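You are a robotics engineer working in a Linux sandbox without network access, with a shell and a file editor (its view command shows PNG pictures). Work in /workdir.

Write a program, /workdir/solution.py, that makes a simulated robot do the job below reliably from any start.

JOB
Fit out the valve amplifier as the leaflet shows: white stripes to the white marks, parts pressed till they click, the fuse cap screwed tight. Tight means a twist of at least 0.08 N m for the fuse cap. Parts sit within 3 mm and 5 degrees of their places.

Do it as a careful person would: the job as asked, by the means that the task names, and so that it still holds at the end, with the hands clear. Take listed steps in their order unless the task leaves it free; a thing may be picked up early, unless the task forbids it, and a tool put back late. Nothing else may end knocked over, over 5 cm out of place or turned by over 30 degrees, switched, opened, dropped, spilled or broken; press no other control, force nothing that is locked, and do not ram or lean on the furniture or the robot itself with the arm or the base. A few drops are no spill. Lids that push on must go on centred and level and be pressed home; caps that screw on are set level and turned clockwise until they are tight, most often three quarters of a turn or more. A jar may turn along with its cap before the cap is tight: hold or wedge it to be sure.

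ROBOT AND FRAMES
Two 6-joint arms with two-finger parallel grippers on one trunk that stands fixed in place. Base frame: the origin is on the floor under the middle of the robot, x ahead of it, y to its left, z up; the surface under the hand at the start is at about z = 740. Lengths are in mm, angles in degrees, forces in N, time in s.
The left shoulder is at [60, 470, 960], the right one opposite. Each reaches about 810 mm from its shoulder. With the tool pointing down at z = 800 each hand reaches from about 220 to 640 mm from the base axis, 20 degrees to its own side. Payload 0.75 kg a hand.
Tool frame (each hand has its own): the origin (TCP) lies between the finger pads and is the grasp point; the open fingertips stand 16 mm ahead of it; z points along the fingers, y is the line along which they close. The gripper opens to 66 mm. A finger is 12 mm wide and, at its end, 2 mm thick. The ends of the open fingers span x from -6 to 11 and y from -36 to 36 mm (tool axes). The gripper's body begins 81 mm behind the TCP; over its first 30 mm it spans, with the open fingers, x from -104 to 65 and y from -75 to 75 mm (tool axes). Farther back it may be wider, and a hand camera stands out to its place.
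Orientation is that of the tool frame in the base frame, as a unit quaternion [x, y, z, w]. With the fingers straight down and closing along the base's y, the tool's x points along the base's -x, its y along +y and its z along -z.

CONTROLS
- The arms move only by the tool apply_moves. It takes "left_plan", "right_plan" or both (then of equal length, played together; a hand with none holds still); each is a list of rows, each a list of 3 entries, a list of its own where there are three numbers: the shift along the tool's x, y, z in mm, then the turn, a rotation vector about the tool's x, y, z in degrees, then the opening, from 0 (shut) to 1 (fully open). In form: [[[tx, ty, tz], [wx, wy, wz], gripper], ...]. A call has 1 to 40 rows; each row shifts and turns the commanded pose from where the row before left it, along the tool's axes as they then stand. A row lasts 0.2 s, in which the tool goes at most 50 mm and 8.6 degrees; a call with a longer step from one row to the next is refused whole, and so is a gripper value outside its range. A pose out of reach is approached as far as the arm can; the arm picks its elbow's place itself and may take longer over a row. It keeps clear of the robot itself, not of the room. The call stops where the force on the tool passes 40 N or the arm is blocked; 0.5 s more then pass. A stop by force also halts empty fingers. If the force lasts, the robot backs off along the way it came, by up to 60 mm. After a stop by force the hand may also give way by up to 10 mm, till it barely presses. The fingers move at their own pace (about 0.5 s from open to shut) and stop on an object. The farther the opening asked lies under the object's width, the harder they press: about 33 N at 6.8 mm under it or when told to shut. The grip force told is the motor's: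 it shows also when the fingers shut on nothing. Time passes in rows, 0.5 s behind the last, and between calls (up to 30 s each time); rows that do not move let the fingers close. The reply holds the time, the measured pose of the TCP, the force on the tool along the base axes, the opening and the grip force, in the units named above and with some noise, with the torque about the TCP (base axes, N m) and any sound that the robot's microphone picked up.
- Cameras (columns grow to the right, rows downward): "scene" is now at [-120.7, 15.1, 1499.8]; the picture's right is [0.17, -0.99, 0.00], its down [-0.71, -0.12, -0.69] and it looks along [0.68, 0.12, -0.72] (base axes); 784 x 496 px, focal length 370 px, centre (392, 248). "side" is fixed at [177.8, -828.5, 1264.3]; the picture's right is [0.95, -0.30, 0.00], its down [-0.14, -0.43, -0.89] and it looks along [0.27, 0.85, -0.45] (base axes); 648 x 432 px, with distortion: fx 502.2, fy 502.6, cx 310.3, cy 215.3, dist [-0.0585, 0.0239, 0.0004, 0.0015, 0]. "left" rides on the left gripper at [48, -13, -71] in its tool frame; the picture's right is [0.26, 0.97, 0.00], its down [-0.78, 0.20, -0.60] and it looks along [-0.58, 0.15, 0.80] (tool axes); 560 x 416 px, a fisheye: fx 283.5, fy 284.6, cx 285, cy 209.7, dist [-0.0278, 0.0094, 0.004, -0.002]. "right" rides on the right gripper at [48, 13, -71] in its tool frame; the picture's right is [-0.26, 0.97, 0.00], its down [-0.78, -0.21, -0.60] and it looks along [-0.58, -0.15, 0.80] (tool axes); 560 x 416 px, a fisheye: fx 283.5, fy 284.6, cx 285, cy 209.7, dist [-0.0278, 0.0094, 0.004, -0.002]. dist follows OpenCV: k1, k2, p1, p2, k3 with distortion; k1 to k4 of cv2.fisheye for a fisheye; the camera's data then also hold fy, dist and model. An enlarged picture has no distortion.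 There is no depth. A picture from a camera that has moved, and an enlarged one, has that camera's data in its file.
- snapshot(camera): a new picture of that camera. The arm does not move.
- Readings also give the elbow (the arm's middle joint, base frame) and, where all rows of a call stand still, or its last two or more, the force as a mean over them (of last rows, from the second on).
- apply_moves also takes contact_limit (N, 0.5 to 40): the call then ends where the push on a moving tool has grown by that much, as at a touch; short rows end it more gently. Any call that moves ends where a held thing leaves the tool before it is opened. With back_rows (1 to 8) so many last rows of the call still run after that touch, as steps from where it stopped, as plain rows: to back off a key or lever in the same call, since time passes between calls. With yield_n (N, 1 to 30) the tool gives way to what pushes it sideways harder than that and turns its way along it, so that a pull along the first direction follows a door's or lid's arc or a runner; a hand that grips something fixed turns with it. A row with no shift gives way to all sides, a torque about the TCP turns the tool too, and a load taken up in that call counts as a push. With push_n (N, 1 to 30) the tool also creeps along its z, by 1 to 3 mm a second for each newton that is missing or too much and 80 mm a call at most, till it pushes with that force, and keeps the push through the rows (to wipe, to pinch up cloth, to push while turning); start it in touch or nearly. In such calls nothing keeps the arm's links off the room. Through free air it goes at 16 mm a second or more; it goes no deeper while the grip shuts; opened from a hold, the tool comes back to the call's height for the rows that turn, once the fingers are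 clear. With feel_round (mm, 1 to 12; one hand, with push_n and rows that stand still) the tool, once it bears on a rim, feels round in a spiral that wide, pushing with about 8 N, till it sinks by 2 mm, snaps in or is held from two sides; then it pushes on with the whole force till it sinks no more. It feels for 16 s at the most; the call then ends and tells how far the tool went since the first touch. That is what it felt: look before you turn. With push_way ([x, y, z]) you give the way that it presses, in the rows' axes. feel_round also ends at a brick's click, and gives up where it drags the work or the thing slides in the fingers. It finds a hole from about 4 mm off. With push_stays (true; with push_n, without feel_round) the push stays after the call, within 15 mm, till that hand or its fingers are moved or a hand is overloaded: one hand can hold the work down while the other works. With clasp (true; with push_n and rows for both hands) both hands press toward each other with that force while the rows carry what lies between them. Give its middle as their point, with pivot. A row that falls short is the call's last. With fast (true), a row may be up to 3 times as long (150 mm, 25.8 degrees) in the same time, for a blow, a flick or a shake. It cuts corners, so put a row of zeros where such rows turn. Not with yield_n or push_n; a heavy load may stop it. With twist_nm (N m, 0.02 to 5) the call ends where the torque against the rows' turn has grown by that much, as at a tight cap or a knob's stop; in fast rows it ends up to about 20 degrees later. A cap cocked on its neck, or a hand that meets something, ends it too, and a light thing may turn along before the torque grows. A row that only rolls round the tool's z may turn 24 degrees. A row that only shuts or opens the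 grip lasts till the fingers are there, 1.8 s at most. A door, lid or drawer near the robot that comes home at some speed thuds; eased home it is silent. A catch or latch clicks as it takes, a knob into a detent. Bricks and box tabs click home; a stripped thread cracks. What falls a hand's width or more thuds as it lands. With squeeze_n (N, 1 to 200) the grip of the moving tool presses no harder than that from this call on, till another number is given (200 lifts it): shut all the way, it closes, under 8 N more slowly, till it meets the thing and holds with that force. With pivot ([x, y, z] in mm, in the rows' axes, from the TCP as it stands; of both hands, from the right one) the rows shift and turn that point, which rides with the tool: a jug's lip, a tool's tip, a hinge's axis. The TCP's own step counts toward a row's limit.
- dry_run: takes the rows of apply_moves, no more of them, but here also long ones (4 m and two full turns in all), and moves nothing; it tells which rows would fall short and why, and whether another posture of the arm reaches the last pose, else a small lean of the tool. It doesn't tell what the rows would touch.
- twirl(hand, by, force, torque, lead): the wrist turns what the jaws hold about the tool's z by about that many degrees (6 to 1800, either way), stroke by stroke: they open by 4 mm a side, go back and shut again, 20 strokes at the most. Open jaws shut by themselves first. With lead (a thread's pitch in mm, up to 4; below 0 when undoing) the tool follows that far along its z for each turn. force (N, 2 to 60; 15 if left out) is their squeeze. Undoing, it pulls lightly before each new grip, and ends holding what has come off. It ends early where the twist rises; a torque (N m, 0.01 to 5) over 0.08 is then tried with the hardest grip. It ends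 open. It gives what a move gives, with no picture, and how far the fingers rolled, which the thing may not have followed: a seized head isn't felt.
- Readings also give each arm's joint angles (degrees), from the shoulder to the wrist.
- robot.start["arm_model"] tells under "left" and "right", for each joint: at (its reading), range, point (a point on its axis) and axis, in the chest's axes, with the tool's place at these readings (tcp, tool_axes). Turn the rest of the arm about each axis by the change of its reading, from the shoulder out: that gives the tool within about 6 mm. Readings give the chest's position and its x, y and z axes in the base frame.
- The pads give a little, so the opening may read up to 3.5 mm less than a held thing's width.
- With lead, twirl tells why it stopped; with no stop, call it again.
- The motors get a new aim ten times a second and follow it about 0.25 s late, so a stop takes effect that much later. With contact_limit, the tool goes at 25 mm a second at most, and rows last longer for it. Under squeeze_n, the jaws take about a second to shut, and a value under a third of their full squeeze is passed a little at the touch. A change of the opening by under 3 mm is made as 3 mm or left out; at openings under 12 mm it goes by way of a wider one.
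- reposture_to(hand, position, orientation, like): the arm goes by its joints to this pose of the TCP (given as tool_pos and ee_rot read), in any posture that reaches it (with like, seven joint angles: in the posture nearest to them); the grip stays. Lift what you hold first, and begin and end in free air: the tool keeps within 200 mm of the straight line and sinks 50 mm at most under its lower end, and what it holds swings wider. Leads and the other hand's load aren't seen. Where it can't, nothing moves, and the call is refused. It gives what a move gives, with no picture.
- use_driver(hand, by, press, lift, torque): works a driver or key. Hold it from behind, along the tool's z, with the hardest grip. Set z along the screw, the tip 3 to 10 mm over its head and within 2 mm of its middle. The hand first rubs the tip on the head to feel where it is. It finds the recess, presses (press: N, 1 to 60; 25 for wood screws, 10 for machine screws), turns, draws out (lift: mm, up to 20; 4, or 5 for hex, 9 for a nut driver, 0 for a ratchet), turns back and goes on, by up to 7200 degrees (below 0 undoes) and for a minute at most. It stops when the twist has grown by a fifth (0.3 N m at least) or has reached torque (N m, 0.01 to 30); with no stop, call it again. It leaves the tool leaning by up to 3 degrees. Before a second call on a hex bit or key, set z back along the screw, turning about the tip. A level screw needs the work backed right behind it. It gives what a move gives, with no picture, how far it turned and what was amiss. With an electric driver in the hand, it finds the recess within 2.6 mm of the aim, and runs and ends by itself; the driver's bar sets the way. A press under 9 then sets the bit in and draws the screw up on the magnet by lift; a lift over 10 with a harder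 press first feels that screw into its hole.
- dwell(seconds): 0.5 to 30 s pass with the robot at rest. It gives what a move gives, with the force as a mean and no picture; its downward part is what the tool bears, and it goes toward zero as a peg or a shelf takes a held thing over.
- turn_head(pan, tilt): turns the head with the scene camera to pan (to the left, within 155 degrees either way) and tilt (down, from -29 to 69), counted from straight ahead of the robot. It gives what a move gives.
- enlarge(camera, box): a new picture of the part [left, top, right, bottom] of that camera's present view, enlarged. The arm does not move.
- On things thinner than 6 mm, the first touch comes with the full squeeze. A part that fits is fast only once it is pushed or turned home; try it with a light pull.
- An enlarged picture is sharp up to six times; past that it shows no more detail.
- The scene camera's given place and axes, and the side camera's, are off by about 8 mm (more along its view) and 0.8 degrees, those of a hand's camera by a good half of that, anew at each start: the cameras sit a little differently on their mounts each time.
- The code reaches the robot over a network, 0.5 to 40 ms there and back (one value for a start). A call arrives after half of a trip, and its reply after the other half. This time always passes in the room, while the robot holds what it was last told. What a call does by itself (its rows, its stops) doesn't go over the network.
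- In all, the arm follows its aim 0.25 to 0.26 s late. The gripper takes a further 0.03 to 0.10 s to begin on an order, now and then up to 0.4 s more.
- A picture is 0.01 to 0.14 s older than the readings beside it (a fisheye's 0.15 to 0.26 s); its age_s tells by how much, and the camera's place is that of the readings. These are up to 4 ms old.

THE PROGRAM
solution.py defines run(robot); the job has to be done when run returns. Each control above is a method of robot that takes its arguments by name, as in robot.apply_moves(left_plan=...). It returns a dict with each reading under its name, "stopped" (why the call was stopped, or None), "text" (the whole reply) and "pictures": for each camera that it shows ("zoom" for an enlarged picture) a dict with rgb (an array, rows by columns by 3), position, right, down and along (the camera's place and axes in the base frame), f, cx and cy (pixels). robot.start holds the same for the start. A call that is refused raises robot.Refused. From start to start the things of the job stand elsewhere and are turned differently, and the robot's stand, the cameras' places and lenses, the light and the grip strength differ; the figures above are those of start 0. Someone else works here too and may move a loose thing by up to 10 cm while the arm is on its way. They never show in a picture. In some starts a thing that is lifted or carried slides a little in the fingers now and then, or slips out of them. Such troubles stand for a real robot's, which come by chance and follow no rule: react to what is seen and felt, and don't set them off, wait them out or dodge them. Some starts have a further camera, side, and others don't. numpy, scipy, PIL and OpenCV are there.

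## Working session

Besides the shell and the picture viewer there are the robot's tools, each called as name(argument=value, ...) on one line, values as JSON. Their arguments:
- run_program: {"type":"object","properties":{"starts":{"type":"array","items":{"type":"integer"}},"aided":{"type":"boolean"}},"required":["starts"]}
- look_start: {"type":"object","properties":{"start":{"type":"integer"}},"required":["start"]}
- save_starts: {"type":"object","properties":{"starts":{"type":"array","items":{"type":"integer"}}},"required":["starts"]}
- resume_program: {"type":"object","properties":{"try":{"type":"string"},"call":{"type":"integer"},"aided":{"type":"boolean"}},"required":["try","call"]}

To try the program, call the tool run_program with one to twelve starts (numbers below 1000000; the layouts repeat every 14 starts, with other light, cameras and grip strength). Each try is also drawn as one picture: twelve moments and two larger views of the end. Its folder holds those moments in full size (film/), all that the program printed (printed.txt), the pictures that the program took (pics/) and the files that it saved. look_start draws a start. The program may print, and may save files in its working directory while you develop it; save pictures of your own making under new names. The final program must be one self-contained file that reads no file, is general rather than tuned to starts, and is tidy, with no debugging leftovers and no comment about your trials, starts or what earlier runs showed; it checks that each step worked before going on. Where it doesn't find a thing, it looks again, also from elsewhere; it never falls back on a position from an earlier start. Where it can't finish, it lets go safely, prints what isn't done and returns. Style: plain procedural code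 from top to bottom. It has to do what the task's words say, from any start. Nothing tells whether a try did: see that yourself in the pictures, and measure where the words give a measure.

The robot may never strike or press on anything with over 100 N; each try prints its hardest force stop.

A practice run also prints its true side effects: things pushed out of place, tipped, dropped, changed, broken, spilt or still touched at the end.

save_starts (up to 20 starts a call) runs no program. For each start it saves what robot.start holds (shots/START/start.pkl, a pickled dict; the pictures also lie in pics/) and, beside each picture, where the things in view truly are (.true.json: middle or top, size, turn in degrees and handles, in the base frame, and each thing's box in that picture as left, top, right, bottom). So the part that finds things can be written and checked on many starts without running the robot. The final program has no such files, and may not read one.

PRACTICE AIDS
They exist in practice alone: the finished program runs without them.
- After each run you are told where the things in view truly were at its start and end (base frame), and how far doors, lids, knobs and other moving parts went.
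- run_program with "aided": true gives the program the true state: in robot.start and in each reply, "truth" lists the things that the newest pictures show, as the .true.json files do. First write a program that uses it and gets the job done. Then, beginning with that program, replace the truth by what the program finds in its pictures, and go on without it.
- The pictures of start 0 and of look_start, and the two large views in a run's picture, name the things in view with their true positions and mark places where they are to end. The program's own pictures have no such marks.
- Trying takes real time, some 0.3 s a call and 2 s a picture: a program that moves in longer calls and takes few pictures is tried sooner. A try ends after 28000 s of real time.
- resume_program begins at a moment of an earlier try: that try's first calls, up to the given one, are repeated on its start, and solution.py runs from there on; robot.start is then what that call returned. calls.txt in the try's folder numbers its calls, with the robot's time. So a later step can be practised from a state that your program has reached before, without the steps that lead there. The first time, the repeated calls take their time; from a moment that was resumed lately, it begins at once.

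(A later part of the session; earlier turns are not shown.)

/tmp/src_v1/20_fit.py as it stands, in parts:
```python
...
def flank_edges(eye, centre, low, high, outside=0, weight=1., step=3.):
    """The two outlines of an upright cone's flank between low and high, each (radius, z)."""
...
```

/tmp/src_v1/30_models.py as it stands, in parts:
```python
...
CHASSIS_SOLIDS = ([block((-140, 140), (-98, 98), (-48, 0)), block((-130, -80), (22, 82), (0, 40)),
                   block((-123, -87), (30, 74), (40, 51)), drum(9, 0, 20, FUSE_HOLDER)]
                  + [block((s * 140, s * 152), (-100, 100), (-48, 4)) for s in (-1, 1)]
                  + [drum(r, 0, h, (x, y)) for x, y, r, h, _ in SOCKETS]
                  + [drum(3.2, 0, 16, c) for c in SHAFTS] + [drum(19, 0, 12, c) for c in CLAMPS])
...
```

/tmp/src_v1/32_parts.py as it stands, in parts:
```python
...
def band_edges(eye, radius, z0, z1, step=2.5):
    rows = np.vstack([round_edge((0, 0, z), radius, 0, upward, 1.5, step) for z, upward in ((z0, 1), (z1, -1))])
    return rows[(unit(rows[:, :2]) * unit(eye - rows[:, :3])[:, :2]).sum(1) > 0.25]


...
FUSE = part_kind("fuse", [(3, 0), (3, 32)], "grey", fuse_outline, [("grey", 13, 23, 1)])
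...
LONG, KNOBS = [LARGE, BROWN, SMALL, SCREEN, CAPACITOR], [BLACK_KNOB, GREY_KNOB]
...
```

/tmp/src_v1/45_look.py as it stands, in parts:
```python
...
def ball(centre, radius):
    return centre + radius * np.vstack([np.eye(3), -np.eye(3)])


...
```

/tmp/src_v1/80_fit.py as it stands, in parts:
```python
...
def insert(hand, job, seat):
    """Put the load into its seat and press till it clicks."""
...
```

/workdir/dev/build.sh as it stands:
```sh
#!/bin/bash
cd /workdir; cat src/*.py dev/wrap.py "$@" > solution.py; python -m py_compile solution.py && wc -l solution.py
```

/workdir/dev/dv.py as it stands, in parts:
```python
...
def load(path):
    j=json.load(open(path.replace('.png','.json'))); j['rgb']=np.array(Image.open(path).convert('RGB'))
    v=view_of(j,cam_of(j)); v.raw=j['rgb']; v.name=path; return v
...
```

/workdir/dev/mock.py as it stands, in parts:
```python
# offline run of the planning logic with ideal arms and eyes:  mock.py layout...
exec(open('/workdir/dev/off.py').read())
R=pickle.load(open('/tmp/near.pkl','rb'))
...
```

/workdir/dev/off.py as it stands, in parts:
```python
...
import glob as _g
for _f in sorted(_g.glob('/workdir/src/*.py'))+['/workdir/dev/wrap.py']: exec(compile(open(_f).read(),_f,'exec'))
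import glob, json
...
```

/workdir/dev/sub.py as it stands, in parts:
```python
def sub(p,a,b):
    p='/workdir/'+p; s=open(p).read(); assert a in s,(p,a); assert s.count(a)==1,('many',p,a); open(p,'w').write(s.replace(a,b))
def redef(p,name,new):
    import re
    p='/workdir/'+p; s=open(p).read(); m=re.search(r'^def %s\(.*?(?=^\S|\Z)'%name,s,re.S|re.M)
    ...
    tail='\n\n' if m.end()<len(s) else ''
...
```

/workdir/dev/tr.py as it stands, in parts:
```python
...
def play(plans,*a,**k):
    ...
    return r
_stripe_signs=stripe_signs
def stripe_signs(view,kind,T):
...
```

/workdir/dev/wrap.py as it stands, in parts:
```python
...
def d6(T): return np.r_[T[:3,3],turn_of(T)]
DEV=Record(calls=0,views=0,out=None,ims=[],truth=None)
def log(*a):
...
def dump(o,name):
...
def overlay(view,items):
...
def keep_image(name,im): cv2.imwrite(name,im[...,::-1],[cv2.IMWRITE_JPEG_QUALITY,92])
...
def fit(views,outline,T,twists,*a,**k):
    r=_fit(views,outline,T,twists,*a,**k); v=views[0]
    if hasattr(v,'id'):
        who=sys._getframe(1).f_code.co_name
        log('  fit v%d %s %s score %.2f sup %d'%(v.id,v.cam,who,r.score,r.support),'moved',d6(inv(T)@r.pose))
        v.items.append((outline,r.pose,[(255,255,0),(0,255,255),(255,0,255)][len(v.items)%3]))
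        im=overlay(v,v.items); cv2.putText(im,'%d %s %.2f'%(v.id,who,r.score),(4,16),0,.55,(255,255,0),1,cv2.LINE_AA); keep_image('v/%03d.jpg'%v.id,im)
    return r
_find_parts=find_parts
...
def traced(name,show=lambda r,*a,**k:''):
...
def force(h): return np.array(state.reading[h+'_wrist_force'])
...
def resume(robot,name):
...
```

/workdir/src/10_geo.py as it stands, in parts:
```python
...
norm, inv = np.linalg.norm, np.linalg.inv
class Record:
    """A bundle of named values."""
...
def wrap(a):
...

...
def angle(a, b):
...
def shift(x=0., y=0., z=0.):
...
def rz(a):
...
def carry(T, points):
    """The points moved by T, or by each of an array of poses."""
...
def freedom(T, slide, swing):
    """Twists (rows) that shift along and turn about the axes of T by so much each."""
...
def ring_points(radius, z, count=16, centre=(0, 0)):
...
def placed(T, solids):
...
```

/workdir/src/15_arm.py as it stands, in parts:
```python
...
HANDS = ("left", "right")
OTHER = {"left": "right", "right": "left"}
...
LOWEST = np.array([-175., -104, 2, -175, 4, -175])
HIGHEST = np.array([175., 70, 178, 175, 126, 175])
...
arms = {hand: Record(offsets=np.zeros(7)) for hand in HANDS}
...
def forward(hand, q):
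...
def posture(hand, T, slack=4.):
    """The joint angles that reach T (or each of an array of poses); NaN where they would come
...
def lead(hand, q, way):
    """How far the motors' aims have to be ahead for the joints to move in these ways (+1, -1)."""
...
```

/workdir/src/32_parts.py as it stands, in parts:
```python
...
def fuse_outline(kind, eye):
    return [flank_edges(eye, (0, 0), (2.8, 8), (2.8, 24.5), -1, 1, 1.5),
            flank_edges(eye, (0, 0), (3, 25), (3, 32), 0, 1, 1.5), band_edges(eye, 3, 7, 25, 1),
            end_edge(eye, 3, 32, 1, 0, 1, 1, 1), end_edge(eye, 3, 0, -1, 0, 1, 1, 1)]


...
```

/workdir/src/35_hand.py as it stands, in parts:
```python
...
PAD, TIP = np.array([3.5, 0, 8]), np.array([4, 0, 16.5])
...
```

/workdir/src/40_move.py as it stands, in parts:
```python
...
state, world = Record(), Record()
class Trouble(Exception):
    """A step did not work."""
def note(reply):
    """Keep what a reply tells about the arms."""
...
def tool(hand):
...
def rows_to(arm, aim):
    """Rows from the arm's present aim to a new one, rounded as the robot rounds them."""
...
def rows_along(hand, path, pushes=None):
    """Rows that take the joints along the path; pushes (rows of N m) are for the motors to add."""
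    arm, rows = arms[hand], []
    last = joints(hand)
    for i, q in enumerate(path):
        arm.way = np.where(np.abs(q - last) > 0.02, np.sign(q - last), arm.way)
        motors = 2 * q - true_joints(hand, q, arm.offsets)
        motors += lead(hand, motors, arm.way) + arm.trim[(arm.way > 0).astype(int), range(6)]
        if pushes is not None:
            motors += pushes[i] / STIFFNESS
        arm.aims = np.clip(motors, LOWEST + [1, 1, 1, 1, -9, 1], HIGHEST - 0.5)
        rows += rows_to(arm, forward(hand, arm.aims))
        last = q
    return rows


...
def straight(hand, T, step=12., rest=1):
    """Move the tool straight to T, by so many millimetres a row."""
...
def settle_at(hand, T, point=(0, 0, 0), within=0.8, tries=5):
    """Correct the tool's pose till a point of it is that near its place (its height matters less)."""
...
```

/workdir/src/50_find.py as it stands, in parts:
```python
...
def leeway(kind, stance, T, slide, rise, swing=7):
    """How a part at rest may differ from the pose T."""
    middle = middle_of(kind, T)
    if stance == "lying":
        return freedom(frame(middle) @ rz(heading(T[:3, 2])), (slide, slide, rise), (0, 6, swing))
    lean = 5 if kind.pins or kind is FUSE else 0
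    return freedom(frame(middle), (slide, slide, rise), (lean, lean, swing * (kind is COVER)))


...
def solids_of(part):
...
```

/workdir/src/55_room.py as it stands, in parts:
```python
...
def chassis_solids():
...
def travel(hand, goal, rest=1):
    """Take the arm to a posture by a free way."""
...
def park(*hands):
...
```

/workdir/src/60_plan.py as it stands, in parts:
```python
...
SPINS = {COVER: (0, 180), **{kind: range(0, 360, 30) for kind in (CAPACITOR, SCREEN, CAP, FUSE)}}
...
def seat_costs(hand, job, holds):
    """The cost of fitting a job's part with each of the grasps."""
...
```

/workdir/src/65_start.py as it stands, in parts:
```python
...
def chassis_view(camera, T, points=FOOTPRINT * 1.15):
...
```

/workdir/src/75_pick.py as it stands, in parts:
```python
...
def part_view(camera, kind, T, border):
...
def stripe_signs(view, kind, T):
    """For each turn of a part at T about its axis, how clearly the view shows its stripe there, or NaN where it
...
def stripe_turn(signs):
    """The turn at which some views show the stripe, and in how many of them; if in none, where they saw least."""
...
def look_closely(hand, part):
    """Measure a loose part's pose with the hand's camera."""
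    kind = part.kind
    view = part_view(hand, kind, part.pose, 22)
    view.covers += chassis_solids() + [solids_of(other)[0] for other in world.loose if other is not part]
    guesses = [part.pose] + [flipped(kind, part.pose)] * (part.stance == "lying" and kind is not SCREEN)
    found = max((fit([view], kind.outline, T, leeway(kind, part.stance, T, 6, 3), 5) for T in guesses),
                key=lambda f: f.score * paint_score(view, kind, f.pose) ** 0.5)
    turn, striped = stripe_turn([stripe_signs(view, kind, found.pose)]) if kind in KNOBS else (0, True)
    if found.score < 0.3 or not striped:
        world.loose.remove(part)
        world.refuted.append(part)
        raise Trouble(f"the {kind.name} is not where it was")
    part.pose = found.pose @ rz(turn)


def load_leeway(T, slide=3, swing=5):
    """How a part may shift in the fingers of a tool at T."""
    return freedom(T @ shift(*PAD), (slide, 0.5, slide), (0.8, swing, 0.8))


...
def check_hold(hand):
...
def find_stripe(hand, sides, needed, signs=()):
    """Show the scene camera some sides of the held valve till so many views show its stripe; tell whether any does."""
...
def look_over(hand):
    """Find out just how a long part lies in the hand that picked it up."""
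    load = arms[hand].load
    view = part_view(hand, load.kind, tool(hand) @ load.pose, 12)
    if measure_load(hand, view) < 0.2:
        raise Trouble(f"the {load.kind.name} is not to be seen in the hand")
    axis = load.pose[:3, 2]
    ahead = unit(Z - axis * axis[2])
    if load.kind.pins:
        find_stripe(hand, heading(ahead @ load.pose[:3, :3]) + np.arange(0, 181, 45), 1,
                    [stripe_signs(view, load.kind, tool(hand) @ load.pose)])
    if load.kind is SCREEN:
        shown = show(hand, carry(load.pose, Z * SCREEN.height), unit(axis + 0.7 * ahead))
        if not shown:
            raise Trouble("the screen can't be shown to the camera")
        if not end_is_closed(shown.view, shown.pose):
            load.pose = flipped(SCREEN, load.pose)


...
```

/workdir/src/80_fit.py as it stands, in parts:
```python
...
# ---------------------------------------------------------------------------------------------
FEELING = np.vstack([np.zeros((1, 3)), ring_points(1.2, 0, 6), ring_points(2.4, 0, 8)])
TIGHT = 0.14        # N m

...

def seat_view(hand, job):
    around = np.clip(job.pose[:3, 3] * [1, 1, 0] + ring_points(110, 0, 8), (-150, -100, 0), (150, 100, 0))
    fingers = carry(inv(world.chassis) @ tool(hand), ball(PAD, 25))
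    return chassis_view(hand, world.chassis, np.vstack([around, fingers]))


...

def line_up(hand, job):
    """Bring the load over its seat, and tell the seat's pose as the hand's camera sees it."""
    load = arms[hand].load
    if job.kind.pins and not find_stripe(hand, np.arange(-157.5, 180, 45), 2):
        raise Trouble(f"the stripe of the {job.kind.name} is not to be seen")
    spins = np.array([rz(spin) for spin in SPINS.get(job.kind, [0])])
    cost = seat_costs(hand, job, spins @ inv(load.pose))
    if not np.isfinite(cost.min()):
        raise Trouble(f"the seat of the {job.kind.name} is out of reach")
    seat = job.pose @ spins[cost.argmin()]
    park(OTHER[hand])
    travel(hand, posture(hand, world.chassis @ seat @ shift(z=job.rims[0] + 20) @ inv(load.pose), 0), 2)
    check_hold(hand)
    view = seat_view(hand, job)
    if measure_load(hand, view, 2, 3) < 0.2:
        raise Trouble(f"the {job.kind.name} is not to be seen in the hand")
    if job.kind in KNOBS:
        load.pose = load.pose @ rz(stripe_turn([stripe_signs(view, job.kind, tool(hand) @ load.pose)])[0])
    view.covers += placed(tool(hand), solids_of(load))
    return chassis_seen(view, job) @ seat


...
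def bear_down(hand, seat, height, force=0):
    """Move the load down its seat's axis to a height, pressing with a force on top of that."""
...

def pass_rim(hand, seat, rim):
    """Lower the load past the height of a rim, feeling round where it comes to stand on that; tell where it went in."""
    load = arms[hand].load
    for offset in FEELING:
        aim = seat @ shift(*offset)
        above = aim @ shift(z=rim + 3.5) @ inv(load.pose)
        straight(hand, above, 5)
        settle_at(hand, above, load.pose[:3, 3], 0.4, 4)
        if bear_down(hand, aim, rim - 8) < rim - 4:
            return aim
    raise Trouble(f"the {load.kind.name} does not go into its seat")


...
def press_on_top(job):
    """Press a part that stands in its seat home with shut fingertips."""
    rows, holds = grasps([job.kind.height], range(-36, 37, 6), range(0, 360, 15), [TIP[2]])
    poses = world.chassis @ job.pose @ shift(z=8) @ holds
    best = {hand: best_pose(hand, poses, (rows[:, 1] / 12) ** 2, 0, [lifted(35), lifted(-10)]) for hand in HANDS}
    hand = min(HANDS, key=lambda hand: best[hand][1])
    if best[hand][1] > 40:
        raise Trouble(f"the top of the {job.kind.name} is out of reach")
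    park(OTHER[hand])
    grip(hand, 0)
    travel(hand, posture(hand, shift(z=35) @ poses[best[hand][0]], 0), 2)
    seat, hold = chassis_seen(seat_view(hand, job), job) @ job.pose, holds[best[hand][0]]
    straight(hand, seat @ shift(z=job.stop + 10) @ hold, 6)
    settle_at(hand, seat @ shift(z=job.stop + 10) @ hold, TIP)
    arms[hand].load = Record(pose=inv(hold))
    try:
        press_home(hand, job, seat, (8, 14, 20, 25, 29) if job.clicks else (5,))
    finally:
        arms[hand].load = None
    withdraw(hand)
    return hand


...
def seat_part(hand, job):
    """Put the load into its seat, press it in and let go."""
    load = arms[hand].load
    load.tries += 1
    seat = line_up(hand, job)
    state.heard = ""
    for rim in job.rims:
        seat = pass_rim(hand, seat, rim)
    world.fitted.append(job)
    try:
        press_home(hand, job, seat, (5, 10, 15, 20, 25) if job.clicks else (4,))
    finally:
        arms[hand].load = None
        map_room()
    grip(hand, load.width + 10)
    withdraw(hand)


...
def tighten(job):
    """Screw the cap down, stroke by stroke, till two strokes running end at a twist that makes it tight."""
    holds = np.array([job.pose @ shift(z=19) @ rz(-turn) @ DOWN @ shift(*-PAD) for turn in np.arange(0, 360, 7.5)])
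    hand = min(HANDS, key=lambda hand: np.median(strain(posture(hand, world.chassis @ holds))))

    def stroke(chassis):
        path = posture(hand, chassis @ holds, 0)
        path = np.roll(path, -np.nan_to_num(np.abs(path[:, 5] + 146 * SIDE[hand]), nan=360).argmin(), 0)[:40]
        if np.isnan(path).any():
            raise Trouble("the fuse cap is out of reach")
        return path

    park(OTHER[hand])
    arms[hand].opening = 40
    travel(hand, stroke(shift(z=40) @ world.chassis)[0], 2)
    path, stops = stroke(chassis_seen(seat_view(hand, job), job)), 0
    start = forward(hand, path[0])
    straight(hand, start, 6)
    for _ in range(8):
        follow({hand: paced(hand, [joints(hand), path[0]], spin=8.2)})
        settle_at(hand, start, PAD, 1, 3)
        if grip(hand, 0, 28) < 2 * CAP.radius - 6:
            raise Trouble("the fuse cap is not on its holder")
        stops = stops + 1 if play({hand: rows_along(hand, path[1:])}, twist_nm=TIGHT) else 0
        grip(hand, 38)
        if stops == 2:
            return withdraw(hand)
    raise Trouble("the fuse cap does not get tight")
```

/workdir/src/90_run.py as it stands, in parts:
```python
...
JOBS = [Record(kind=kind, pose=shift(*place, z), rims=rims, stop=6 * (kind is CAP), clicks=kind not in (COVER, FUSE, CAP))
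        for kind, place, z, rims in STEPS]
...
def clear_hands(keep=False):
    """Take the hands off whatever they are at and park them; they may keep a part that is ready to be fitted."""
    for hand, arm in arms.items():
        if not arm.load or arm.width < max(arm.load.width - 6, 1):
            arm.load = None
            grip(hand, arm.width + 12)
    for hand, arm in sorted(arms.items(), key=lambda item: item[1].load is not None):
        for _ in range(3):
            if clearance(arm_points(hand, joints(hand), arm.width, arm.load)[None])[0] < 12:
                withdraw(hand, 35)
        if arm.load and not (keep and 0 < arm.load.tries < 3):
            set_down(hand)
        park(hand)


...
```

```bash
cd /workdir; cut -c8- runs/028_start30/out.txt | sed 's/  */ /g'
```

```text
#234 fit v48 left measure_load score 0.70 sup 31 moved [-0.2 -0.2 0.5 -0. 0.6 0. ]
#234 fit v48 left chassis_seen score 0.80 sup 99 moved [ 0.4 -0.7 -1.1 0. -0.1 -0.1]
#234 line_up ['left'] ('z46 t-0 turn15', 'q', array([ 63.1, 49.5, 47.7, 0.1, 82.9, -132.1])) cpu 0.4
#235 slack [-0.21 -2.13 -1.31 0.21 0.59 0.05] lead0 [ 0. -1.28 -0.36 0.07 0.02 0.01] band [0.13 0.85 0.35 0.16 0.17 0.13] q [ 62.73 49.01 46.45 0.91 83.84 -131.1 ]
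#236 1 aim 0.12 [-0.02 -0.02 -0.73 -0.01 0.68 0. ] foot [-0.01 -0.72 48.02] F [-0.7 3. 0.4]
#237 1 aim 0.24 [-0.02 -0.03 -0.76 -0.01 0.66 0. ] foot [ 0.13 -0.5 48.32] F [-0.5 0.7 -0.6]
#238 1 aim 0.36 [-0.02 -0.04 -0.77 -0.01 0.45 0. ] foot [ 0.69 0.28 48.42] F [ 4.5 -9.5 0.4]
#239 1 aim 0.48 [-0.06 -0.04 -0.58 -0.02 0.14 -0.1 ] foot [ 0.53 0.94 47.52] F [ 8.6 -15.7 -0.2]
#240 1 aim 0.60 [-0.08 -0.09 -0.92 0.01 0.87 0.1 ] foot [-0.33 -0.29 49.73] F [-4. 6.6 0.6]
#241 1 aim 0.72 [-0.08 -0.1 -0.92 0.01 0.78 0.1 ] foot [-0.12 0.12 49.83] F [ 5.7 -11. 1.8]
#242 1 aim 0.84 [-0.09 -0.11 -0.9 0. 0.71 0.1 ] foot [-0.03 0.33 49.82] F [ 3.6 -7.4 -0.2]
#243 1 aim 0.96 [-0.08 -0.11 -0.9 0.01 0.7 0.1 ] foot [ 0.1 0.29 49.82] F [-2.6 3.5 -0.2]
#244 1 aim 1.08 [-0.08 -0.11 -0.91 0.01 0.69 0.1 ] foot [ 0.06 0.38 49.83] F [ 0.9 -0.7 0.2]
#245 1 aim 1.20 [-0.11 -0.1 -0.92 0.1 0.58 0.1 ] foot [ 0.43 0.78 49.83] F [ 2.5 -3.1 0.2]
#246 1 aim 1.32 [-0.12 -0.11 -0.8 0.09 0.5 0.1 ] foot [ 0.26 0.68 49.32] F [-3.2 6.7 0.2]
#247 1 aim 1.44 [-0.12 -0.08 -0.81 0.09 0.48 0.1 ] foot [ 0.33 0.71 49.04] F [ 0.4 -2.1 0.9]
#248 1 aim 1.56 [-0.12 -0.06 -0.55 0.09 0.18 0.1 ] foot [ 0.34 0.73 47.5 ] F [ 2.2 -5.7 1.9]
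#249 1 aim 1.68 [-0.11 -0.05 -0.28 0.1 -0.15 0.1 ] foot [ 0.43 0.79 46.01] F [ 1.8 -4.9 1.7]
#250 1 aim 1.80 [-0.09 0.31 -0.97 0.1 0.93 0.1 ] foot [-0.54 -1.2 46.04] F [-8.4 15.4 0.6]
#251 1 aim 1.92 [-0.09 0.36 -1.04 0.1 0.88 0.1 ] foot [-0.31 -0.76 45.91] F [-1.8 4.7 0.4]
#252 1 aim 2.04 [-0.1 0.37 -0.98 0.1 0.53 0.1 ] foot [ 0.32 0.3 45.53] F [ 1.9 -3.9 2.9]
#253 1 aim 2.16 [-0.1 0.38 -0.95 0.1 0.36 0.1 ] foot [ 0.56 0.75 45.22] F [ 0.9 -1.7 2.7]
#254 1 aim 2.28 [-0.13 0.87 -0.91 0.19 0.61 0.1 ] foot [-0.61 -1.3 40.22] F [-7.9 14.7 -0.3]
#255 1 aim 2.40 [-0.12 0.88 -0.92 0.19 0.59 0.1 ] foot [-0.53 -1.26 40.12] F [-4.4 9.2 -0.6]
#256 1 aim 2.52 [-0.12 0.92 -0.71 0.19 0.28 0.1 ] foot [-0.38 -1.03 38.64] F [ 2. -4.6 1.8]
#257 1 aim 2.64 [-0.15 1.21 -0.8 0.08 0.59 0.1 ] foot [-1.83 -2.02 36.25] F [-0.8 2.5 0.6]
#258 1 aim 2.76 [-0.14 1.24 -0.82 0.09 0.46 0.1 ] foot [-1.46 -1.53 36.07] F [-0.6 1. 1.7]
#259 1 aim 2.88 [-0.15 1.24 -0.79 0.08 0.45 0.1 ] foot [-1.56 -1.61 35.93] F [-1.2 0.3 0.3]
#260 1 aim 3.00 [-0.12 1.66 -1.13 0.09 0.99 0.1 ] foot [-2.22 -3.19 33.55] F [-8. 14.9 -0.6]
#261 1 aim 3.12 [-0.13 1.67 -1.14 0.09 0.98 0.1 ] foot [-2.27 -3.11 33.45] F [-2.1 4.6 1.4]
#262 4 aim 0.08 [-0.13 1.68 -1.14 0.09 0.97 0.1 ] foot [-2.28 -3.12 33.36] F [-3.1 3.6 1.6]
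#263 4 aim 0.16 [-0.13 1.69 -1.13 0.09 0.97 0.1 ] foot [-2.29 -3.13 33.26] F [-1.7 3.2 0.9]
#264 4 aim 0.24 [-0.13 1.71 -1.13 0.09 0.96 0.1 ] foot [-2.3 -3.15 33.07] F [-2. 3.5 1.1]
#265 4 aim 0.32 [-0.13 1.72 -0.93 0.09 0.66 0. ] foot [-2.13 -2.89 31.88] F [ 2.6 -5. 2.2]
#266 4 aim 0.40 [-0.13 1.69 -0.73 0.09 0.57 0. ] foot [-2.41 -3.31 31.16] F [ 2.8 -6.8 1.8]
#267 4 aim 0.48 [-0.16 1.73 -0.55 0.18 0.54 0. ] foot [-2.81 -4.11 29.88] F [ 0.2 -1. -0.4]
#268 4 aim 0.56 [-0.16 1.72 -0.43 0.18 0.56 0. ] foot [-3.14 -4.7 29.38] F [ 0.4 -1. 0.8]
#269 4 aim 0.64 [-0.16 1.73 -0.42 0.18 0.67 0. ] foot [-3.45 -5.17 29.19] F [ 1.4 -1.7 -0.3]
#270 4 aim 0.72 [-0.16 1.75 -0.4 0.18 0.67 0. ] foot [-3.55 -5.25 28.9 ] F [ 0.8 -0.6 -1.2]
#271 4 aim 0.64 [-0.16 1.76 -0.39 0.18 0.67 0. ] foot [-3.64 -5.31 28.8 ] F [-0.3 -0.5 -0.9]
#272 4 aim 0.56 [-0.14 1.74 -0.41 0.09 0.86 0. ] foot [-4.14 -5.81 29.11] F [-5.9 10.1 0.4]
#273 4 aim 0.48 [-0.14 1.72 -0.76 0.09 1.03 0. ] foot [-3.57 -4.94 31.09] F [-7.7 14.7 -0.2]
#274 4 aim 0.40 [-0.14 1.76 -0.85 0.09 1.07 0. ] foot [-3.5 -4.76 31.16] F [-6.6 13.4 0.2]
#275 4 aim 0.32 [-0.14 1.76 -1.03 0.09 1.18 0. ] foot [-3.25 -4.46 32.06] F [-7.9 15.2 -0.2]
#276 4 aim 0.24 [-0.14 1.76 -1.03 0.09 1.18 0. ] foot [-3.25 -4.46 32.06] F [-7.3 14.9 0.1]
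#277 4 aim 0.16 [-0.15 1.89 -1.24 0.18 0.86 0. ] foot [-1.86 -2.74 31.86] F [ 1.8 -3.9 1.9]
#278 4 aim 0.08 [-0.15 1.88 -1.19 0.18 0.81 0. ] foot [-1.89 -2.79 31.67] F [ 2.3 -4.8 2.1]
#279 4 aim 0.00 [-0.16 1.88 -1.14 0.18 0.77 0. ] foot [-1.94 -2.78 31.46] F [-0.5 0.4 1. ]
#280 3 aim 0.08 [-0.17 1.88 -1.14 0.21 0.77 0. ] foot [-1.95 -2.78 31.45] F [-5.2 9.3 1.2]
#281 3 aim 0.16 [-0.17 1.91 -1.18 0.21 0.81 0. ] foot [-2. -2.86 31.38] F [-0.6 1.7 0.5]
#282 3 aim 0.24 [-0.17 1.91 -1.16 0.21 0.83 0. ] foot [-2.05 -3.01 31.28] F [-1.1 1.8 0.1]
#283 3 aim 0.32 [-0.16 1.91 -1.16 0.21 0.84 0. ] foot [-2. -3.1 31.27] F [-5. 9.9 0.8]
#284 3 aim 0.40 [-0.15 1.94 -1.21 0.18 0.87 0. ] foot [-1.98 -3.08 31.18] F [-5.2 8.3 0.6]
#285 3 aim 0.48 [-0.19 1.95 -1.23 0.67 0.8 0. ] foot [-0.33 -3.7 31.22] F [ 1. -0.2 0.5]
#286 3 aim 0.56 [-0.2 1.96 -1.22 0.7 0.8 0. ] foot [-0.34 -3.71 31.12] F [-0.4 -0.4 0.4]
#287 3 aim 0.64 [-0.19 1.97 -1.23 0.7 0.69 0. ] foot [ 0. -3.35 31.02] F [ 3.8 -6.3 2.1]
#288 3 aim 0.72 [-0.2 1.96 -1.17 0.7 0.66 0. ] foot [-0.11 -3.44 30.83] F [ 2.7 -6.3 1.3]
#289 3 aim 0.64 [-0.2 1.97 -1.14 0.7 0.68 0. ] foot [-0.26 -3.66 30.53] F [ 2.5 -6.4 1.2]
#290 3 aim 0.56 [-0.17 1.99 -0.99 0.71 0.51 -0.1 ] foot [ 0.03 -3.88 29.55] F [ 3.1 -8. 1.5]
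#291 3 aim 0.48 [-0.17 1.99 -0.95 0.71 0.45 -0.1 ] foot [ 0.06 -3.82 29.34] F [ 2.7 -6.5 1.2]
#292 3 aim 0.40 [-0.16 2. -0.94 0.71 0.46 -0.1 ] foot [ 0.02 -3.97 29.24] F [ 2.7 -5.9 0.7]
#293 3 aim 0.32 [-0.17 2. -0.93 0.71 0.47 -0.1 ] foot [-0.07 -4.03 29.14] F [-2. 4.5 -0.7]
#294 3 aim 0.24 [-0.22 1.98 -0.98 0.39 0.53 -0.1 ] foot [-1.69 -2.98 29.56] F [-2. 3.8 0.3]
#295 3 aim 0.16 [-0.22 1.98 -0.97 0.39 0.54 -0.1 ] foot [-1.78 -3.03 29.55] F [-1.9 4.2 0.3]
#296 3 aim 0.08 [-0.19 1.98 -0.97 0.3 0.54 -0.1 ] foot [-1.86 -2.98 29.56] F [-1. 4.8 0.3]
#297 3 aim 0.00 [-0.19 1.98 -0.97 0.3 0.54 -0.1 ] foot [-1.86 -2.98 29.56] F [-2.1 4. 0.3]
#298 0 aim 0.08 [-0.19 1.99 -0.97 0.3 0.54 -0.1 ] foot [-1.86 -2.99 29.46] F [ 1.5 -2.2 0.9]
#299 0 aim 0.16 [-0.19 1.99 -0.97 0.3 0.54 -0.1 ] foot [-1.86 -2.99 29.46] F [ 2. -2.8 0.2]
#300 0 aim 0.24 [-0.19 1.99 -0.96 0.31 0.54 0. ] foot [-1.82 -3.08 29.36] F [-1. 3.3 0.4]
#301 0 aim 0.32 [-0.04 2. -0.94 0.29 0.55 0.1 ] foot [-0.75 -3.96 29.26] F [ 2.6 -4.1 -0.2]
#302 0 aim 0.40 [ 0.07 2.02 -0.95 0.29 0.54 0.3 ] foot [ 0.12 -4.5 29.07] F [ 3.9 -4.5 0.1]
#303 0 aim 0.48 [ 0.08 2.01 -1.17 0.29 1.02 0.1 ] foot [-0.28 -5.45 30.28] F [-7.8 14.6 0.2]
#304 0 aim 0.56 [ 0.2 2.02 -1.22 0.3 1.06 0.1 ] foot [ 0.82 -6.05 30.47] F [-5.6 11.9 0.9]
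#305 0 aim 0.64 [ 0.21 2.03 -1.23 0.3 1.05 0.1 ] foot [ 0.91 -5.99 30.48] F [-5.2 11.8 -0.7]
#306 0 aim 0.72 [ 0.36 2.05 -1.28 0.29 1.04 0.1 ] foot [ 2.21 -6.6 30.45] F [-4.8 10.2 0. ]
#307 0 aim 0.64 [ 0.36 2.04 -1.28 0.29 1.05 0.1 ] foot [ 2.22 -6.6 30.54] F [-5. 9.1 -0.8]
#308 0 aim 0.56 [ 0.36 2.08 -1.35 0.29 1.06 0.1 ] foot [ 2.27 -6.43 30.55] F [-4.1 7.7 0.4]
#309 0 aim 0.48 [ 0.36 2.08 -1.35 0.29 1.06 0.1 ] foot [ 2.27 -6.43 30.55] F [-3.7 6.4 0.9]
#310 0 aim 0.40 [ 0.36 2.09 -1.35 0.29 1.06 0. ] foot [ 2.27 -6.44 30.46] F [-0.5 -1.4 0.5]
#311 0 aim 0.32 [ 0.25 2.08 -1.33 0.28 1.08 -0.1 ] foot [ 1.31 -5.97 30.45] F [-3. 4.8 -0.6]
#312 0 aim 0.24 [ 0.24 2.09 -1.33 0.31 1.07 -0.1 ] foot [ 1.29 -5.98 30.36] F [-3. 5.2 0. ]
#313 0 aim 0.16 [ 0.19 2.09 -0.65 0.2 0.25 0.1 ] foot [ 0.6 -5.3 26.76] F [ 5.5 -11.5 0.9]
#314 0 aim 0.08 [ 0.18 2.09 -0.64 0.19 0.26 0.1 ] foot [ 0.46 -5.27 26.76] F [-0.7 1.6 0.3]
#315 0 aim 0.00 [ 0.01 2.11 -0.65 0.2 0.24 0.1 ] foot [-0.91 -4.35 26.58] F [ 2. -6.5 0.6]
#315 END cpu 1.18
```

```bash
cd /workdir; cat > dev/z1.py <<'E'
@session
def run(robot):
    resume(robot,'/workdir/runs/024_start30/ck0232.pkl')
    hand=next(h for h in HANDS if arms[h].load); job=JOBS[4]; arm=arms[hand]
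    seat=line_up(hand,job)
    straight(hand,seat@shift(z=job.rims[0]+35)@inv(arm.load.pose),5)
    np.set_printoptions(precision=2)
    q0=arm.motors.copy(); a0=arm.aims.copy()
    log('slack',arm.aims-arm.motors,'lead0',lead(hand,arm.motors,0),'band',lead(hand,arm.motors,1)-lead(hand,arm.motors,0),'q',q0)
    def say(j): log(j,'aim %.2f'%(arm.aims-a0)[j],arm.motors-q0,'foot',d6(inv(seat)@tool(hand)@arm.load.pose)[:3],'F',force(hand).round(1))
    def nudge(j,d):
        arm.aims=arm.aims+np.eye(6)[j]*d; arm.aim=forward(hand,arm.aims)
        note(robot.reposture_to(hand=hand, position=arm.aim[:3, 3].tolist(),orientation=Rotation.from_matrix(arm.aim[:3, :3]).as_quat().tolist(),like=np.insert(arm.aims, 2, 0).tolist()))
        say(j)
    for i in range(4): play({hand:[]}); say(0)
    for i in range(3): nudge(0,0)
    for i in range(20): nudge(1,0.15)
    for j in (4,):
        for d in [.08]*9+[-.08]*9: nudge(j,d)
    for i in range(3): play({hand:[]}); say(0)
E
sh dev/build.sh dev/tr.py dev/z1.py
```

```text
2558 solution.py
```

resume_program(try="024_start30", call=232)

```text
start 30: the program ran to its end; ended at 488 s after 51 calls; force stops 0; side effects: amp capacitor is still touched; picture: runs/029_start30/film.png
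truly, at the start (base frame, mm): amplifier chassis middle [523.0, 44.0, 789.0], turned -168.0 degrees; fuse middle [555.0, -180.0, 764.0], turned -90.0 degrees; transformer cover middle [609.0, -327.0, 776.0], turned -83.0 degrees; large valve middle [568.0, 254.0, 768.0], turned -27.0 degrees; large valve middle [646.0, 421.0, 767.0], turned -114.0 degrees; brown-based valve middle [713.0, 404.0, 765.0], turned 122.0 degrees; small valve middle [685.0, 319.0, 758.0], turned 158.0 degrees; small valve middle [543.0, 397.0, 758.0], turned -172.0 degrees; valve screen middle [367.0, 306.0, 758.0], turned -165.0 degrees; valve screen middle [456.0, 365.0, 766.0], turned -80.0 degrees; capacitor middle [680.0, -209.0, 763.0], turned -175.0 degrees; capacitor middle [633.0, -241.0, 763.0], turned 124.0 degrees; grey knob middle [422.0, -145.0, 757.0], turned 15.0 degrees; black knob middle [496.0, -254.0, 757.0], turned -153.0 degrees; grey knob middle [281.0, -264.0, 749.0], turned 11.0 degrees; fuse cap middle [520.0, -337.0, 760.0], turned 5.0 degrees
truly, at the end (base frame, mm): amplifier chassis middle [395.0, 27.0, 789.0], turned 180.0 degrees; transformer cover middle [500.0, -26.0, 816.0], turned -1.0 degrees; large valve middle [568.0, 254.0, 768.0], turned -27.0 degrees; large valve middle [646.0, 421.0, 767.0], turned -114.0 degrees; brown-based valve middle [713.0, 404.0, 765.0], turned 122.0 degrees; small valve middle [685.0, 319.0, 758.0], turned 158.0 degrees; small valve middle [543.0, 397.0, 758.0], turned -172.0 degrees; valve screen middle [367.0, 306.0, 758.0], turned -165.0 degrees; valve screen middle [456.0, 365.0, 766.0], turned -80.0 degrees; capacitor middle [321.0, -31.0, 851.0], turned 76.0 degrees; capacitor middle [370.0, -35.0, 818.0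], turned 134.0 degrees; grey knob middle [422.0, -145.0, 757.0], turned 15.0 degrees; black knob middle [496.0, -254.0, 757.0], turned -153.0 degrees; grey knob middle [281.0, -264.0, 749.0], turned 11.0 degrees; fuse cap middle [277.0, -34.0, 813.0], turned -173.0 degrees; amplifier parts board middle [560.0, -265.0, 749.0], turned -90.0 degrees
```

```bash
cd /workdir; cat runs/029_start30/out.txt | sed 's/  */ /g'
```

```text
 451.4 #234 fit v48 left measure_load score 0.67 sup 30 moved [-0.1 -0.2 0.5 -0.1 0.5 0. ]
 451.4 #234 fit v48 left chassis_seen score 0.81 sup 99 moved [ 0.5 -0.9 -1.4 0. -0.2 -0.1]
 451.4 #234 line_up ['left'] ('z46 t-0 turn15', 'q', array([ 63. , 49.7, 47.4, 0.3, 83.2, -132.2])) cpu 0.5
 453.3 #235 slack [-0.3 -2.55 -0.46 0.42 -0.3 -0.48] lead0 [ 0. -1.29 -0.36 0.07 0.02 0. ] band [0.13 0.85 0.35 0.16 0.17 0.13] q [ 62.8 49.44 45.64 0.7 84.72 -130.5 ]
 454.0 #236 0 aim 0.00 [-0. -0.03 -0.02 -0. -0. 0. ] foot [-0.57 -1.78 44.67] F [ 0.6 -2.4 0.3]
 454.9 #237 0 aim 0.00 [-0.04 -0.06 -0.04 0.09 -0.01 0. ] foot [-0.43 -1.66 45.05] F [ 1.8 -5.4 0. ]
 455.6 #238 0 aim 0.00 [-0.14 -0.08 -0.07 0.19 -0.03 -0.1 ] foot [-0.77 -1.13 45.44] F [ 5.6 -10.9 0. ]
 456.3 #239 0 aim 0.00 [-0.15 -0.13 -0.04 0.22 -0.03 -0.1 ] foot [-0.76 -1.11 45.76] F [ 4.5 -11.1 -0.4]
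 457.1 #240 0 aim 0.00 [-0.15 -0.14 -0.07 0.22 -0.05 -0.1 ] foot [-0.57 -0.98 46.06] F [ 4.6 -10.6 -0.1]
 457.8 #241 0 aim 0.00 [-0.15 -0.13 -0.14 0.22 -0.02 -0.1 ] foot [-0.5 -0.8 46.26] F [ 4.7 -9.2 -0.2]
 458.5 #242 0 aim 0.00 [-0.15 -0.16 -0.14 0.22 -0.01 -0.1 ] foot [-0.49 -0.77 46.55] F [ 4.4 -9.9 0.1]
 459.2 #243 1 aim 0.15 [-0.16 -0.19 -0.09 0.21 -0.2 -0.1 ] foot [-0.2 -0.16 46.67] F [ 6.7 -13. 0.2]
 459.9 #244 1 aim 0.30 [-0.14 -0.25 0.08 0.22 -0.6 -0.1 ] foot [ 0.54 0.64 46.35] F [ 9.2 -17.1 0.4]
 460.6 #245 1 aim 0.45 [-0.16 -0.26 0.55 0.22 -1.02 -0.1 ] foot [ 0.15 0.39 43.95] F [ 9.5 -18.7 0.2]
 461.3 #246 1 aim 0.60 [-0.19 -0.26 0.54 0.31 -0.94 -0.5 ] foot [ 0.08 0.09 44.05] F [ 4.5 -9. -0.3]
 462.0 #247 1 aim 0.75 [-0.19 -0.28 0.54 0.5 -0.72 -0.6 ] foot [ 0.27 -1.13 44.22] F [ 1.9 -4.3 -0.1]
 462.7 #248 1 aim 0.90 [-0.2 -0.32 0.57 0.5 -0.72 -0.6 ] foot [ 0.13 -1.09 44.45] F [-0.5 -0.9 -0.7]
 463.4 #249 1 aim 1.05 [-0.21 -0.31 0.06 0.4 -0.23 -0.6 ] foot [-0.1 -0.57 47.06] F [-3.8 8.9 0. ]
 464.2 #250 1 aim 1.20 [-0.22 -0.3 0.2 0.39 -0.5 -0.6 ] foot [-0.01 -0.09 46.16] F [ 3.2 -6. -0.6]
 464.9 #251 1 aim 1.35 [-0.23 -0.29 0.2 0.39 -0.61 -0.6 ] foot [ 0.19 0.31 46.07] F [ 2.1 -5.2 0.5]
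 465.6 #252 1 aim 1.50 [-0.23 -0.29 0.21 0.39 -0.39 -0.6 ] foot [-0.31 -0.55 46.06] F [-3.5 5. -0.4]
 466.3 #253 1 aim 1.65 [-0.22 -0.27 0.18 0.39 -0.49 -0.6 ] foot [-0.01 -0.08 46.03] F [ 0.2 -0.6 1.2]
 467.0 #254 1 aim 1.80 [-0.23 -0.27 0.27 0.39 -0.8 -0.6 ] foot [ 0.41 0.72 45.53] F [ 2.4 -5.8 2.1]
 467.7 #255 1 aim 1.95 [-0.22 -0.26 0.32 0.29 -0.65 -0.6 ] foot [-0.36 0.12 45.15] F [-3.1 7. -0.2]
 468.4 #256 1 aim 2.10 [-0.23 -0.23 0.34 0.29 -0.65 -0.6 ] foot [-0.47 0.04 44.86] F [0.2 0.6 2.7]
 469.1 #257 1 aim 2.25 [-0.22 0.21 0.23 0.3 -0.33 -0.6 ] foot [-1.38 -1.6 41.04] F [-7.9 15.4 -0.8]
 469.9 #258 1 aim 2.40 [-0.22 0.25 0.16 0.29 -0.41 -0.6 ] foot [-1.07 -1.12 40.95] F [-2.4 3.3 1.1]
 470.6 #259 1 aim 2.55 [-0.21 0.33 0.16 0.3 -0.4 -0.6 ] foot [-1.15 -1.32 40.15] F [-3.5 6.7 1. ]
 471.3 #260 1 aim 2.70 [-0.26 0.6 0.27 0.38 -0.53 -0.7 ] foot [-1.55 -1.78 36.98] F [-6.5 11.7 0.8]
 472.0 #261 1 aim 2.85 [-0.24 0.79 0.09 0.39 -0.21 -0.7 ] foot [-1.88 -2.69 36.08] F [-2. 3.2 1.6]
 472.7 #262 1 aim 3.00 [-0.24 0.83 0.16 0.39 -0.61 -0.7 ] foot [-1.22 -1.58 35.25] F [ 0.7 -3.4 1.9]
 473.4 #263 4 aim 0.08 [-0.23 0.83 0.25 0.39 -0.72 -0.7 ] foot [-1.07 -1.6 34.85] F [ 1.2 -4.1 2.4]
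 474.1 #264 4 aim 0.16 [-0.23 0.84 0.26 0.39 -0.71 -0.7 ] foot [-1.17 -1.67 34.65] F [ 0.8 -3.1 1.9]
 474.8 #265 4 aim 0.24 [-0.24 0.89 0.51 0.29 -0.29 -0.7 ] foot [-3.35 -4.12 32.89] F [-8.4 15.5 0. ]
 475.5 #266 4 aim 0.32 [-0.24 0.89 0.51 0.29 -0.29 -0.7 ] foot [-3.35 -4.12 32.89] F [-7.3 14. 0.2]
 476.2 #267 4 aim 0.40 [-0.25 0.92 0.46 0.28 -0.26 -0.7 ] foot [-3.36 -4.05 32.91] F [-7.1 13.4 -0.2]
 477.0 #268 4 aim 0.48 [-0.25 0.93 0.43 0.28 -0.24 -0.7 ] foot [-3.36 -4.04 32.88] F [-0.2 2.2 0.6]
 477.7 #269 4 aim 0.56 [-0.25 0.94 0.43 0.28 -0.24 -0.7 ] foot [-3.36 -4.05 32.78] F [-0.3 1.1 0.7]
 478.4 #270 4 aim 0.64 [-0.24 0.97 0.64 0.29 -0.45 -0.7 ] foot [-3.42 -4.21 31.4 ] F [ 3.5 -7.5 2.2]
 479.1 #271 4 aim 0.72 [-0.24 0.94 0.7 0.29 -0.27 -0.7 ] foot [-3.91 -5.13 31.47] F [-1.4 3.9 0.3]
 479.8 #272 4 aim 0.64 [-0.24 0.95 0.7 0.29 -0.27 -0.7 ] foot [-3.92 -5.14 31.38] F [-2.4 2.7 -0.7]
 480.5 #273 4 aim 0.56 [-0.24 0.95 0.7 0.29 -0.27 -0.7 ] foot [-3.92 -5.14 31.38] F [-1.6 2.7 -0.2]
 481.2 #274 4 aim 0.48 [-0.24 0.96 0.47 0.29 -0.11 -0.7 ] foot [-3.76 -4.82 32.39] F [-8. 15.2 0. ]
 481.9 #275 4 aim 0.40 [-0.25 0.95 0.47 0.28 -0.11 -0.7 ] foot [-3.8 -4.72 32.48] F [-7.3 15. 0.3]
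 482.6 #276 4 aim 0.32 [-0.24 0.96 0.46 0.29 -0.12 -0.7 ] foot [-3.71 -4.67 32.49] F [-7.2 13.8 0.4]
 483.4 #277 4 aim 0.24 [-0.24 1.04 0.15 0.29 0.08 -0.7 ] foot [-3.45 -4.27 33.28] F [-8.2 14.7 0.1]
 484.1 #278 4 aim 0.16 [-0.24 1.19 -0.13 0.29 0.18 -0.7 ] foot [-3.11 -3.83 33.2 ] F [-7.9 15.9 0.6]
 484.8 #279 4 aim 0.08 [-0.24 1.22 -0.14 0.29 -0.19 -0.5 ] foot [-2.28 -2.45 32.96] F [-0.1 -1.1 1.7]
 485.5 #280 4 aim 0.00 [-0.24 1.23 -0.14 0.29 -0.2 -0.5 ] foot [-2.28 -2.46 32.87] F [ 0.7 -1.2 1.1]
 486.2 #281 0 aim 0.00 [-0.24 1.24 -0.12 0.28 -0.19 -0.5 ] foot [-2.38 -2.53 32.67] F [ 1.5 -0.8 1.3]
 486.9 #282 0 aim 0.00 [-0.24 1.25 -0.12 0.28 -0.2 -0.5 ] foot [-2.39 -2.53 32.58] F [ 0.6 -1.3 0.8]
 487.6 #283 0 aim 0.00 [-0.24 1.26 -0.12 0.28 -0.2 -0.5 ] foot [-2.39 -2.54 32.48] F [ 1.2 -0.9 0.8]
 487.6 #283 END cpu 1.12
```

```bash
cd /workdir; cat > /tmp/ed.py <<'E'
import sys; sys.path.insert(0,'/workdir/dev')
from sub import *
sub('src/40_move.py','''        arm.aims = np.clip(motors, LOWEST + [1, 1, 1, 1, -9, 1], HIGHEST - 0.5)
        rows += rows_to(arm, forward(hand, arm.aims))
''','''        rows += rows_to(arm, forward(hand, np.clip(motors, LOWEST + [1, 1, 1, 1, -9, 1], HIGHEST - 0.5)))
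''')
sub('src/32_parts.py','''    return [flank_edges(eye, (0, 0), (2.8, 8), (2.8, 24.5), -1, 1, 1.5),
            flank_edges(eye, (0, 0), (3, 25), (3, 32), 0, 1, 1.5), band_edges(eye, 3, 7, 25, 1),
''','''    return [flank_edges(eye, (0, 0), (2.8, 7.5), (2.8, 24.5), -1, 1, 1.5), band_edges(eye, 3, 7, 25, 1),
            *[flank_edges(eye, (0, 0), (3, z), (3, z + 7), 0, 1, 1.5) for z in (0, 25)],
''')
sub('src/50_find.py','lean = 5 if kind.pins or kind is FUSE else 0','lean = 5 if kind.pins else 1 if kind is FUSE else 0')
sub('src/75_pick.py','''    view.covers += chassis_solids() + [solids_of(other)[0] for other in world.loose if other is not part]
''','''    view.covers += chassis_solids() + [solids_of(other)[0] for other in world.loose if other is not part]
    view.covers += world.tray_solids[-1:]
''')
sub('src/75_pick.py','leeway(kind, part.stance, T, 6, 3), 5)','leeway(kind, part.stance, T, 6, 1.5 if kind is FUSE else 3), 5)')
redef('src/75_pick.py','measure_load','')
sub('src/75_pick.py','''def load_leeway(T, slide=3, swing=5):
    """How a part may shift in the fingers of a tool at T."""
    return freedom(T @ shift(*PAD), (slide, 0.5, slide), (0.8, swing, 0.8))
''','''def load_seen(hand, views):
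    """The load's pose in the hand as some views show it, or None."""
    load, T = arms[hand].load, tool(hand)
    found = fit(views, load.kind.outline, T @ load.pose, freedom(T @ shift(*PAD), (3, 0.5, 3), (0.8, 5, 0.8)), 4)
    return inv(T) @ found.pose if found.score > 0.25 else None


def measure_load(hand, views):
    pose = load_seen(hand, views)
    if pose is None:
        raise Trouble(f"the {arms[hand].load.kind.name} is not to be seen in the hand")
    arms[hand].load.pose = pose
''')
sub('src/75_pick.py','''    if measure_load(hand, view) < 0.2:
        raise Trouble(f"the {load.kind.name} is not to be seen in the hand")
''','''    measure_load(hand, [view])
''')
redef('src/80_fit.py','seat_view','''
def seat_view(camera, job):
    """A view of the chassis round a job's seat."""
    around = np.clip(job.pose[:3, 3] * [1, 1, 0] + ring_points(110, 0, 8), (-150, -100, 0), (150, 100, 0))
    return chassis_view(camera, world.chassis, np.vstack([around, ball(carry(job.pose, Z * (job.rims[0] + 30)), 25)]))
''')
redef('src/80_fit.py','chassis_seen','''
def chassis_fit(view, job):
    loads = [solid for hand, arm in arms.items() if arm.load for solid in placed(tool(hand), solids_of(arm.load))]
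    return fit([Record(**{**vars(view), "covers": view.covers + loads})], chassis_outline, world.chassis,
               freedom(world.chassis @ job.pose, (4, 4, 3), (1, 1, 1)), 4)


def chassis_seen(hand, job):
    """The chassis' pose as a hand's camera shows it round a job's seat."""
    found = chassis_fit(seat_view(hand, job), job)
    if found.score < 0.4:
        raise Trouble("the chassis is not where it was")
    return found.pose


def views_of_load(hand, job):
    """The chassis' pose, and views of the load over it from the hand and from the head that agree on that pose."""
    check_hold(hand)
    chassis, load = chassis_seen(hand, job), arms[hand].load
    views = [part_view(hand, load.kind, tool(hand) @ load.pose, 10), seat_view("scene", job)]
    found = chassis_fit(views[1], job)
    views[1].camera = chassis @ inv(found.pose) @ views[1].camera
    for view in views:
        view.covers += placed(chassis, CHASSIS_SOLIDS + [solids_of(other)[0] for other in world.fitted])
    return chassis, views[:1 + (found.score > 0.4)]
''')
redef('src/80_fit.py','line_up','''
def line_up(hand, job):
    """Bring the load over its seat, and tell the seat's pose on the chassis, turned as suits the arm."""
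    load = arms[hand].load
    if job.kind.pins and not find_stripe(hand, np.arange(-157.5, 180, 45), 2):
        raise Trouble(f"the stripe of the {job.kind.name} is not to be seen")
    spins = np.array([rz(spin) for spin in SPINS.get(job.kind, [0])])
    cost = seat_costs(hand, job, spins @ inv(load.pose))
    if not np.isfinite(cost.min()):
        load.tries = TRIES
        raise Trouble(f"the seat of the {job.kind.name} is out of reach")
    place = job.pose @ spins[cost.argmin()]
    park(OTHER[hand])
    travel(hand, posture(hand, world.chassis @ place @ shift(z=job.rims[0] + 16) @ inv(load.pose), 0), 2)
    return place
''')
redef('src/80_fit.py','pass_rim','''
def sinks_past(hand, seat, rim):
    """Lower the load gently along the seat's axis; tell whether it goes past the height of a rim."""
    load = arms[hand].load
    above = seat @ shift(z=rim + 3.5) @ inv(load.pose)
    straight(hand, above, 5)
    settle_at(hand, above, load.pose[:3, 3], 0.5, 4)
    return any(bear_down(hand, seat, rim - 3.5, force) < rim - 2 for force in (0, 2, 4))


def pass_rim(hand, job, place, rim):
    """Get the load past a rim, measuring it anew after each miss; tell the seat's pose."""
    load = arms[hand].load
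    for offset in FEELING:
        chassis, views = views_of_load(hand, job)
        measure_load(hand, views)
        if job.kind in KNOBS:
            load.pose = load.pose @ rz(stripe_turn([stripe_signs(views[0], job.kind, tool(hand) @ load.pose)])[0])
        seat = chassis @ place @ shift(*offset)
        if sinks_past(hand, seat, rim):
            chassis, views = views_of_load(hand, job)
            pose = load_seen(hand, views)
            if pose is not None:
                miss = inv(chassis @ place) @ tool(hand) @ pose
                if norm(miss[:2, 3]) < 4 and miss[2, 3] < rim and angle(miss[:3, 2], Z) < 7:
                    return seat
        straight(hand, seat @ shift(z=rim + 12) @ inv(load.pose), 4, 2)
    raise Trouble(f"the {load.kind.name} does not go into its seat")
''')
sub('src/80_fit.py','''    seat = line_up(hand, job)
    state.heard = ""
    for rim in job.rims:
        seat = pass_rim(hand, seat, rim)
''','''    place = line_up(hand, job)
    state.heard = ""
    for rim in job.rims:
        seat = pass_rim(hand, job, place, rim)
''')
sub('src/80_fit.py','chassis_seen(seat_view(hand, job), job) @ job.pose','chassis_seen(hand, job) @ job.pose')
sub('src/80_fit.py','stroke(chassis_seen(seat_view(hand, job), job))','stroke(chassis_seen(hand, job))')
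sub('src/80_fit.py','''FEELING = np.vstack([np.zeros((1, 3)), ring_points(1.2, 0, 6), ring_points(2.4, 0, 8)])
''','''FEELING = np.vstack([np.zeros((3, 3)), ring_points(1, 0, 4)[[0, 2, 1, 3]], ring_points(1.8, 0, 5)])
TRIES = 3
''')
sub('src/90_run.py','arm.load.tries < 3','arm.load.tries < TRIES')
sub('dev/tr.py','''_stripe_signs=stripe_signs''','''_load_seen,_views_of_load,_sinks_past=load_seen,views_of_load,sinks_past
def views_of_load(hand,job):
    c,v=_views_of_load(hand,job); DEV.seat=c@job.pose; return c,v
def load_seen(hand,views):
    p=_load_seen(hand,views)
    if p is not None and sys._getframe(2).f_code.co_name!='look_over':
        m=inv(DEV.seat)@tool(hand)@p; log('  LOAD views',len(views),'foot',m[:3,3],'lean',np.degrees(m[:2,2]),'change',d6(inv(arms[hand].load.pose)@p))
    return p
traced('sinks_past',lambda r,*a:r)
_stripe_signs=stripe_signs''')
sub('dev/wrap.py','''        v.items.append((outline,r.pose,[(255,255,0),(0,255,255),(255,0,255)][len(v.items)%3]))
        im=overlay(v,v.items); cv2.putText(im,'%d %s %.2f'%(v.id,who,r.score),(4,16),0,.55,(255,255,0),1,cv2.LINE_AA); keep_image('v/%03d.jpg'%v.id,im)
''','''        for v in views:
            im=overlay(v,[(outline,r.pose,(255,255,0))]); cv2.putText(im,'%d %s %.2f'%(v.id,who,r.score),(4,16),0,.55,(255,255,0),1,cv2.LINE_AA); keep_image('v/%03d.jpg'%v.id,im)
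            dump(dict(T=T,pose=r.pose,covers=v.covers,camera=v.camera),'v/%03d_%s.pkl'%(v.id,who))
''')
E
python /tmp/ed.py; sh dev/go.sh 024_start34 152 last=5
```

```text
2579 solution.py
```

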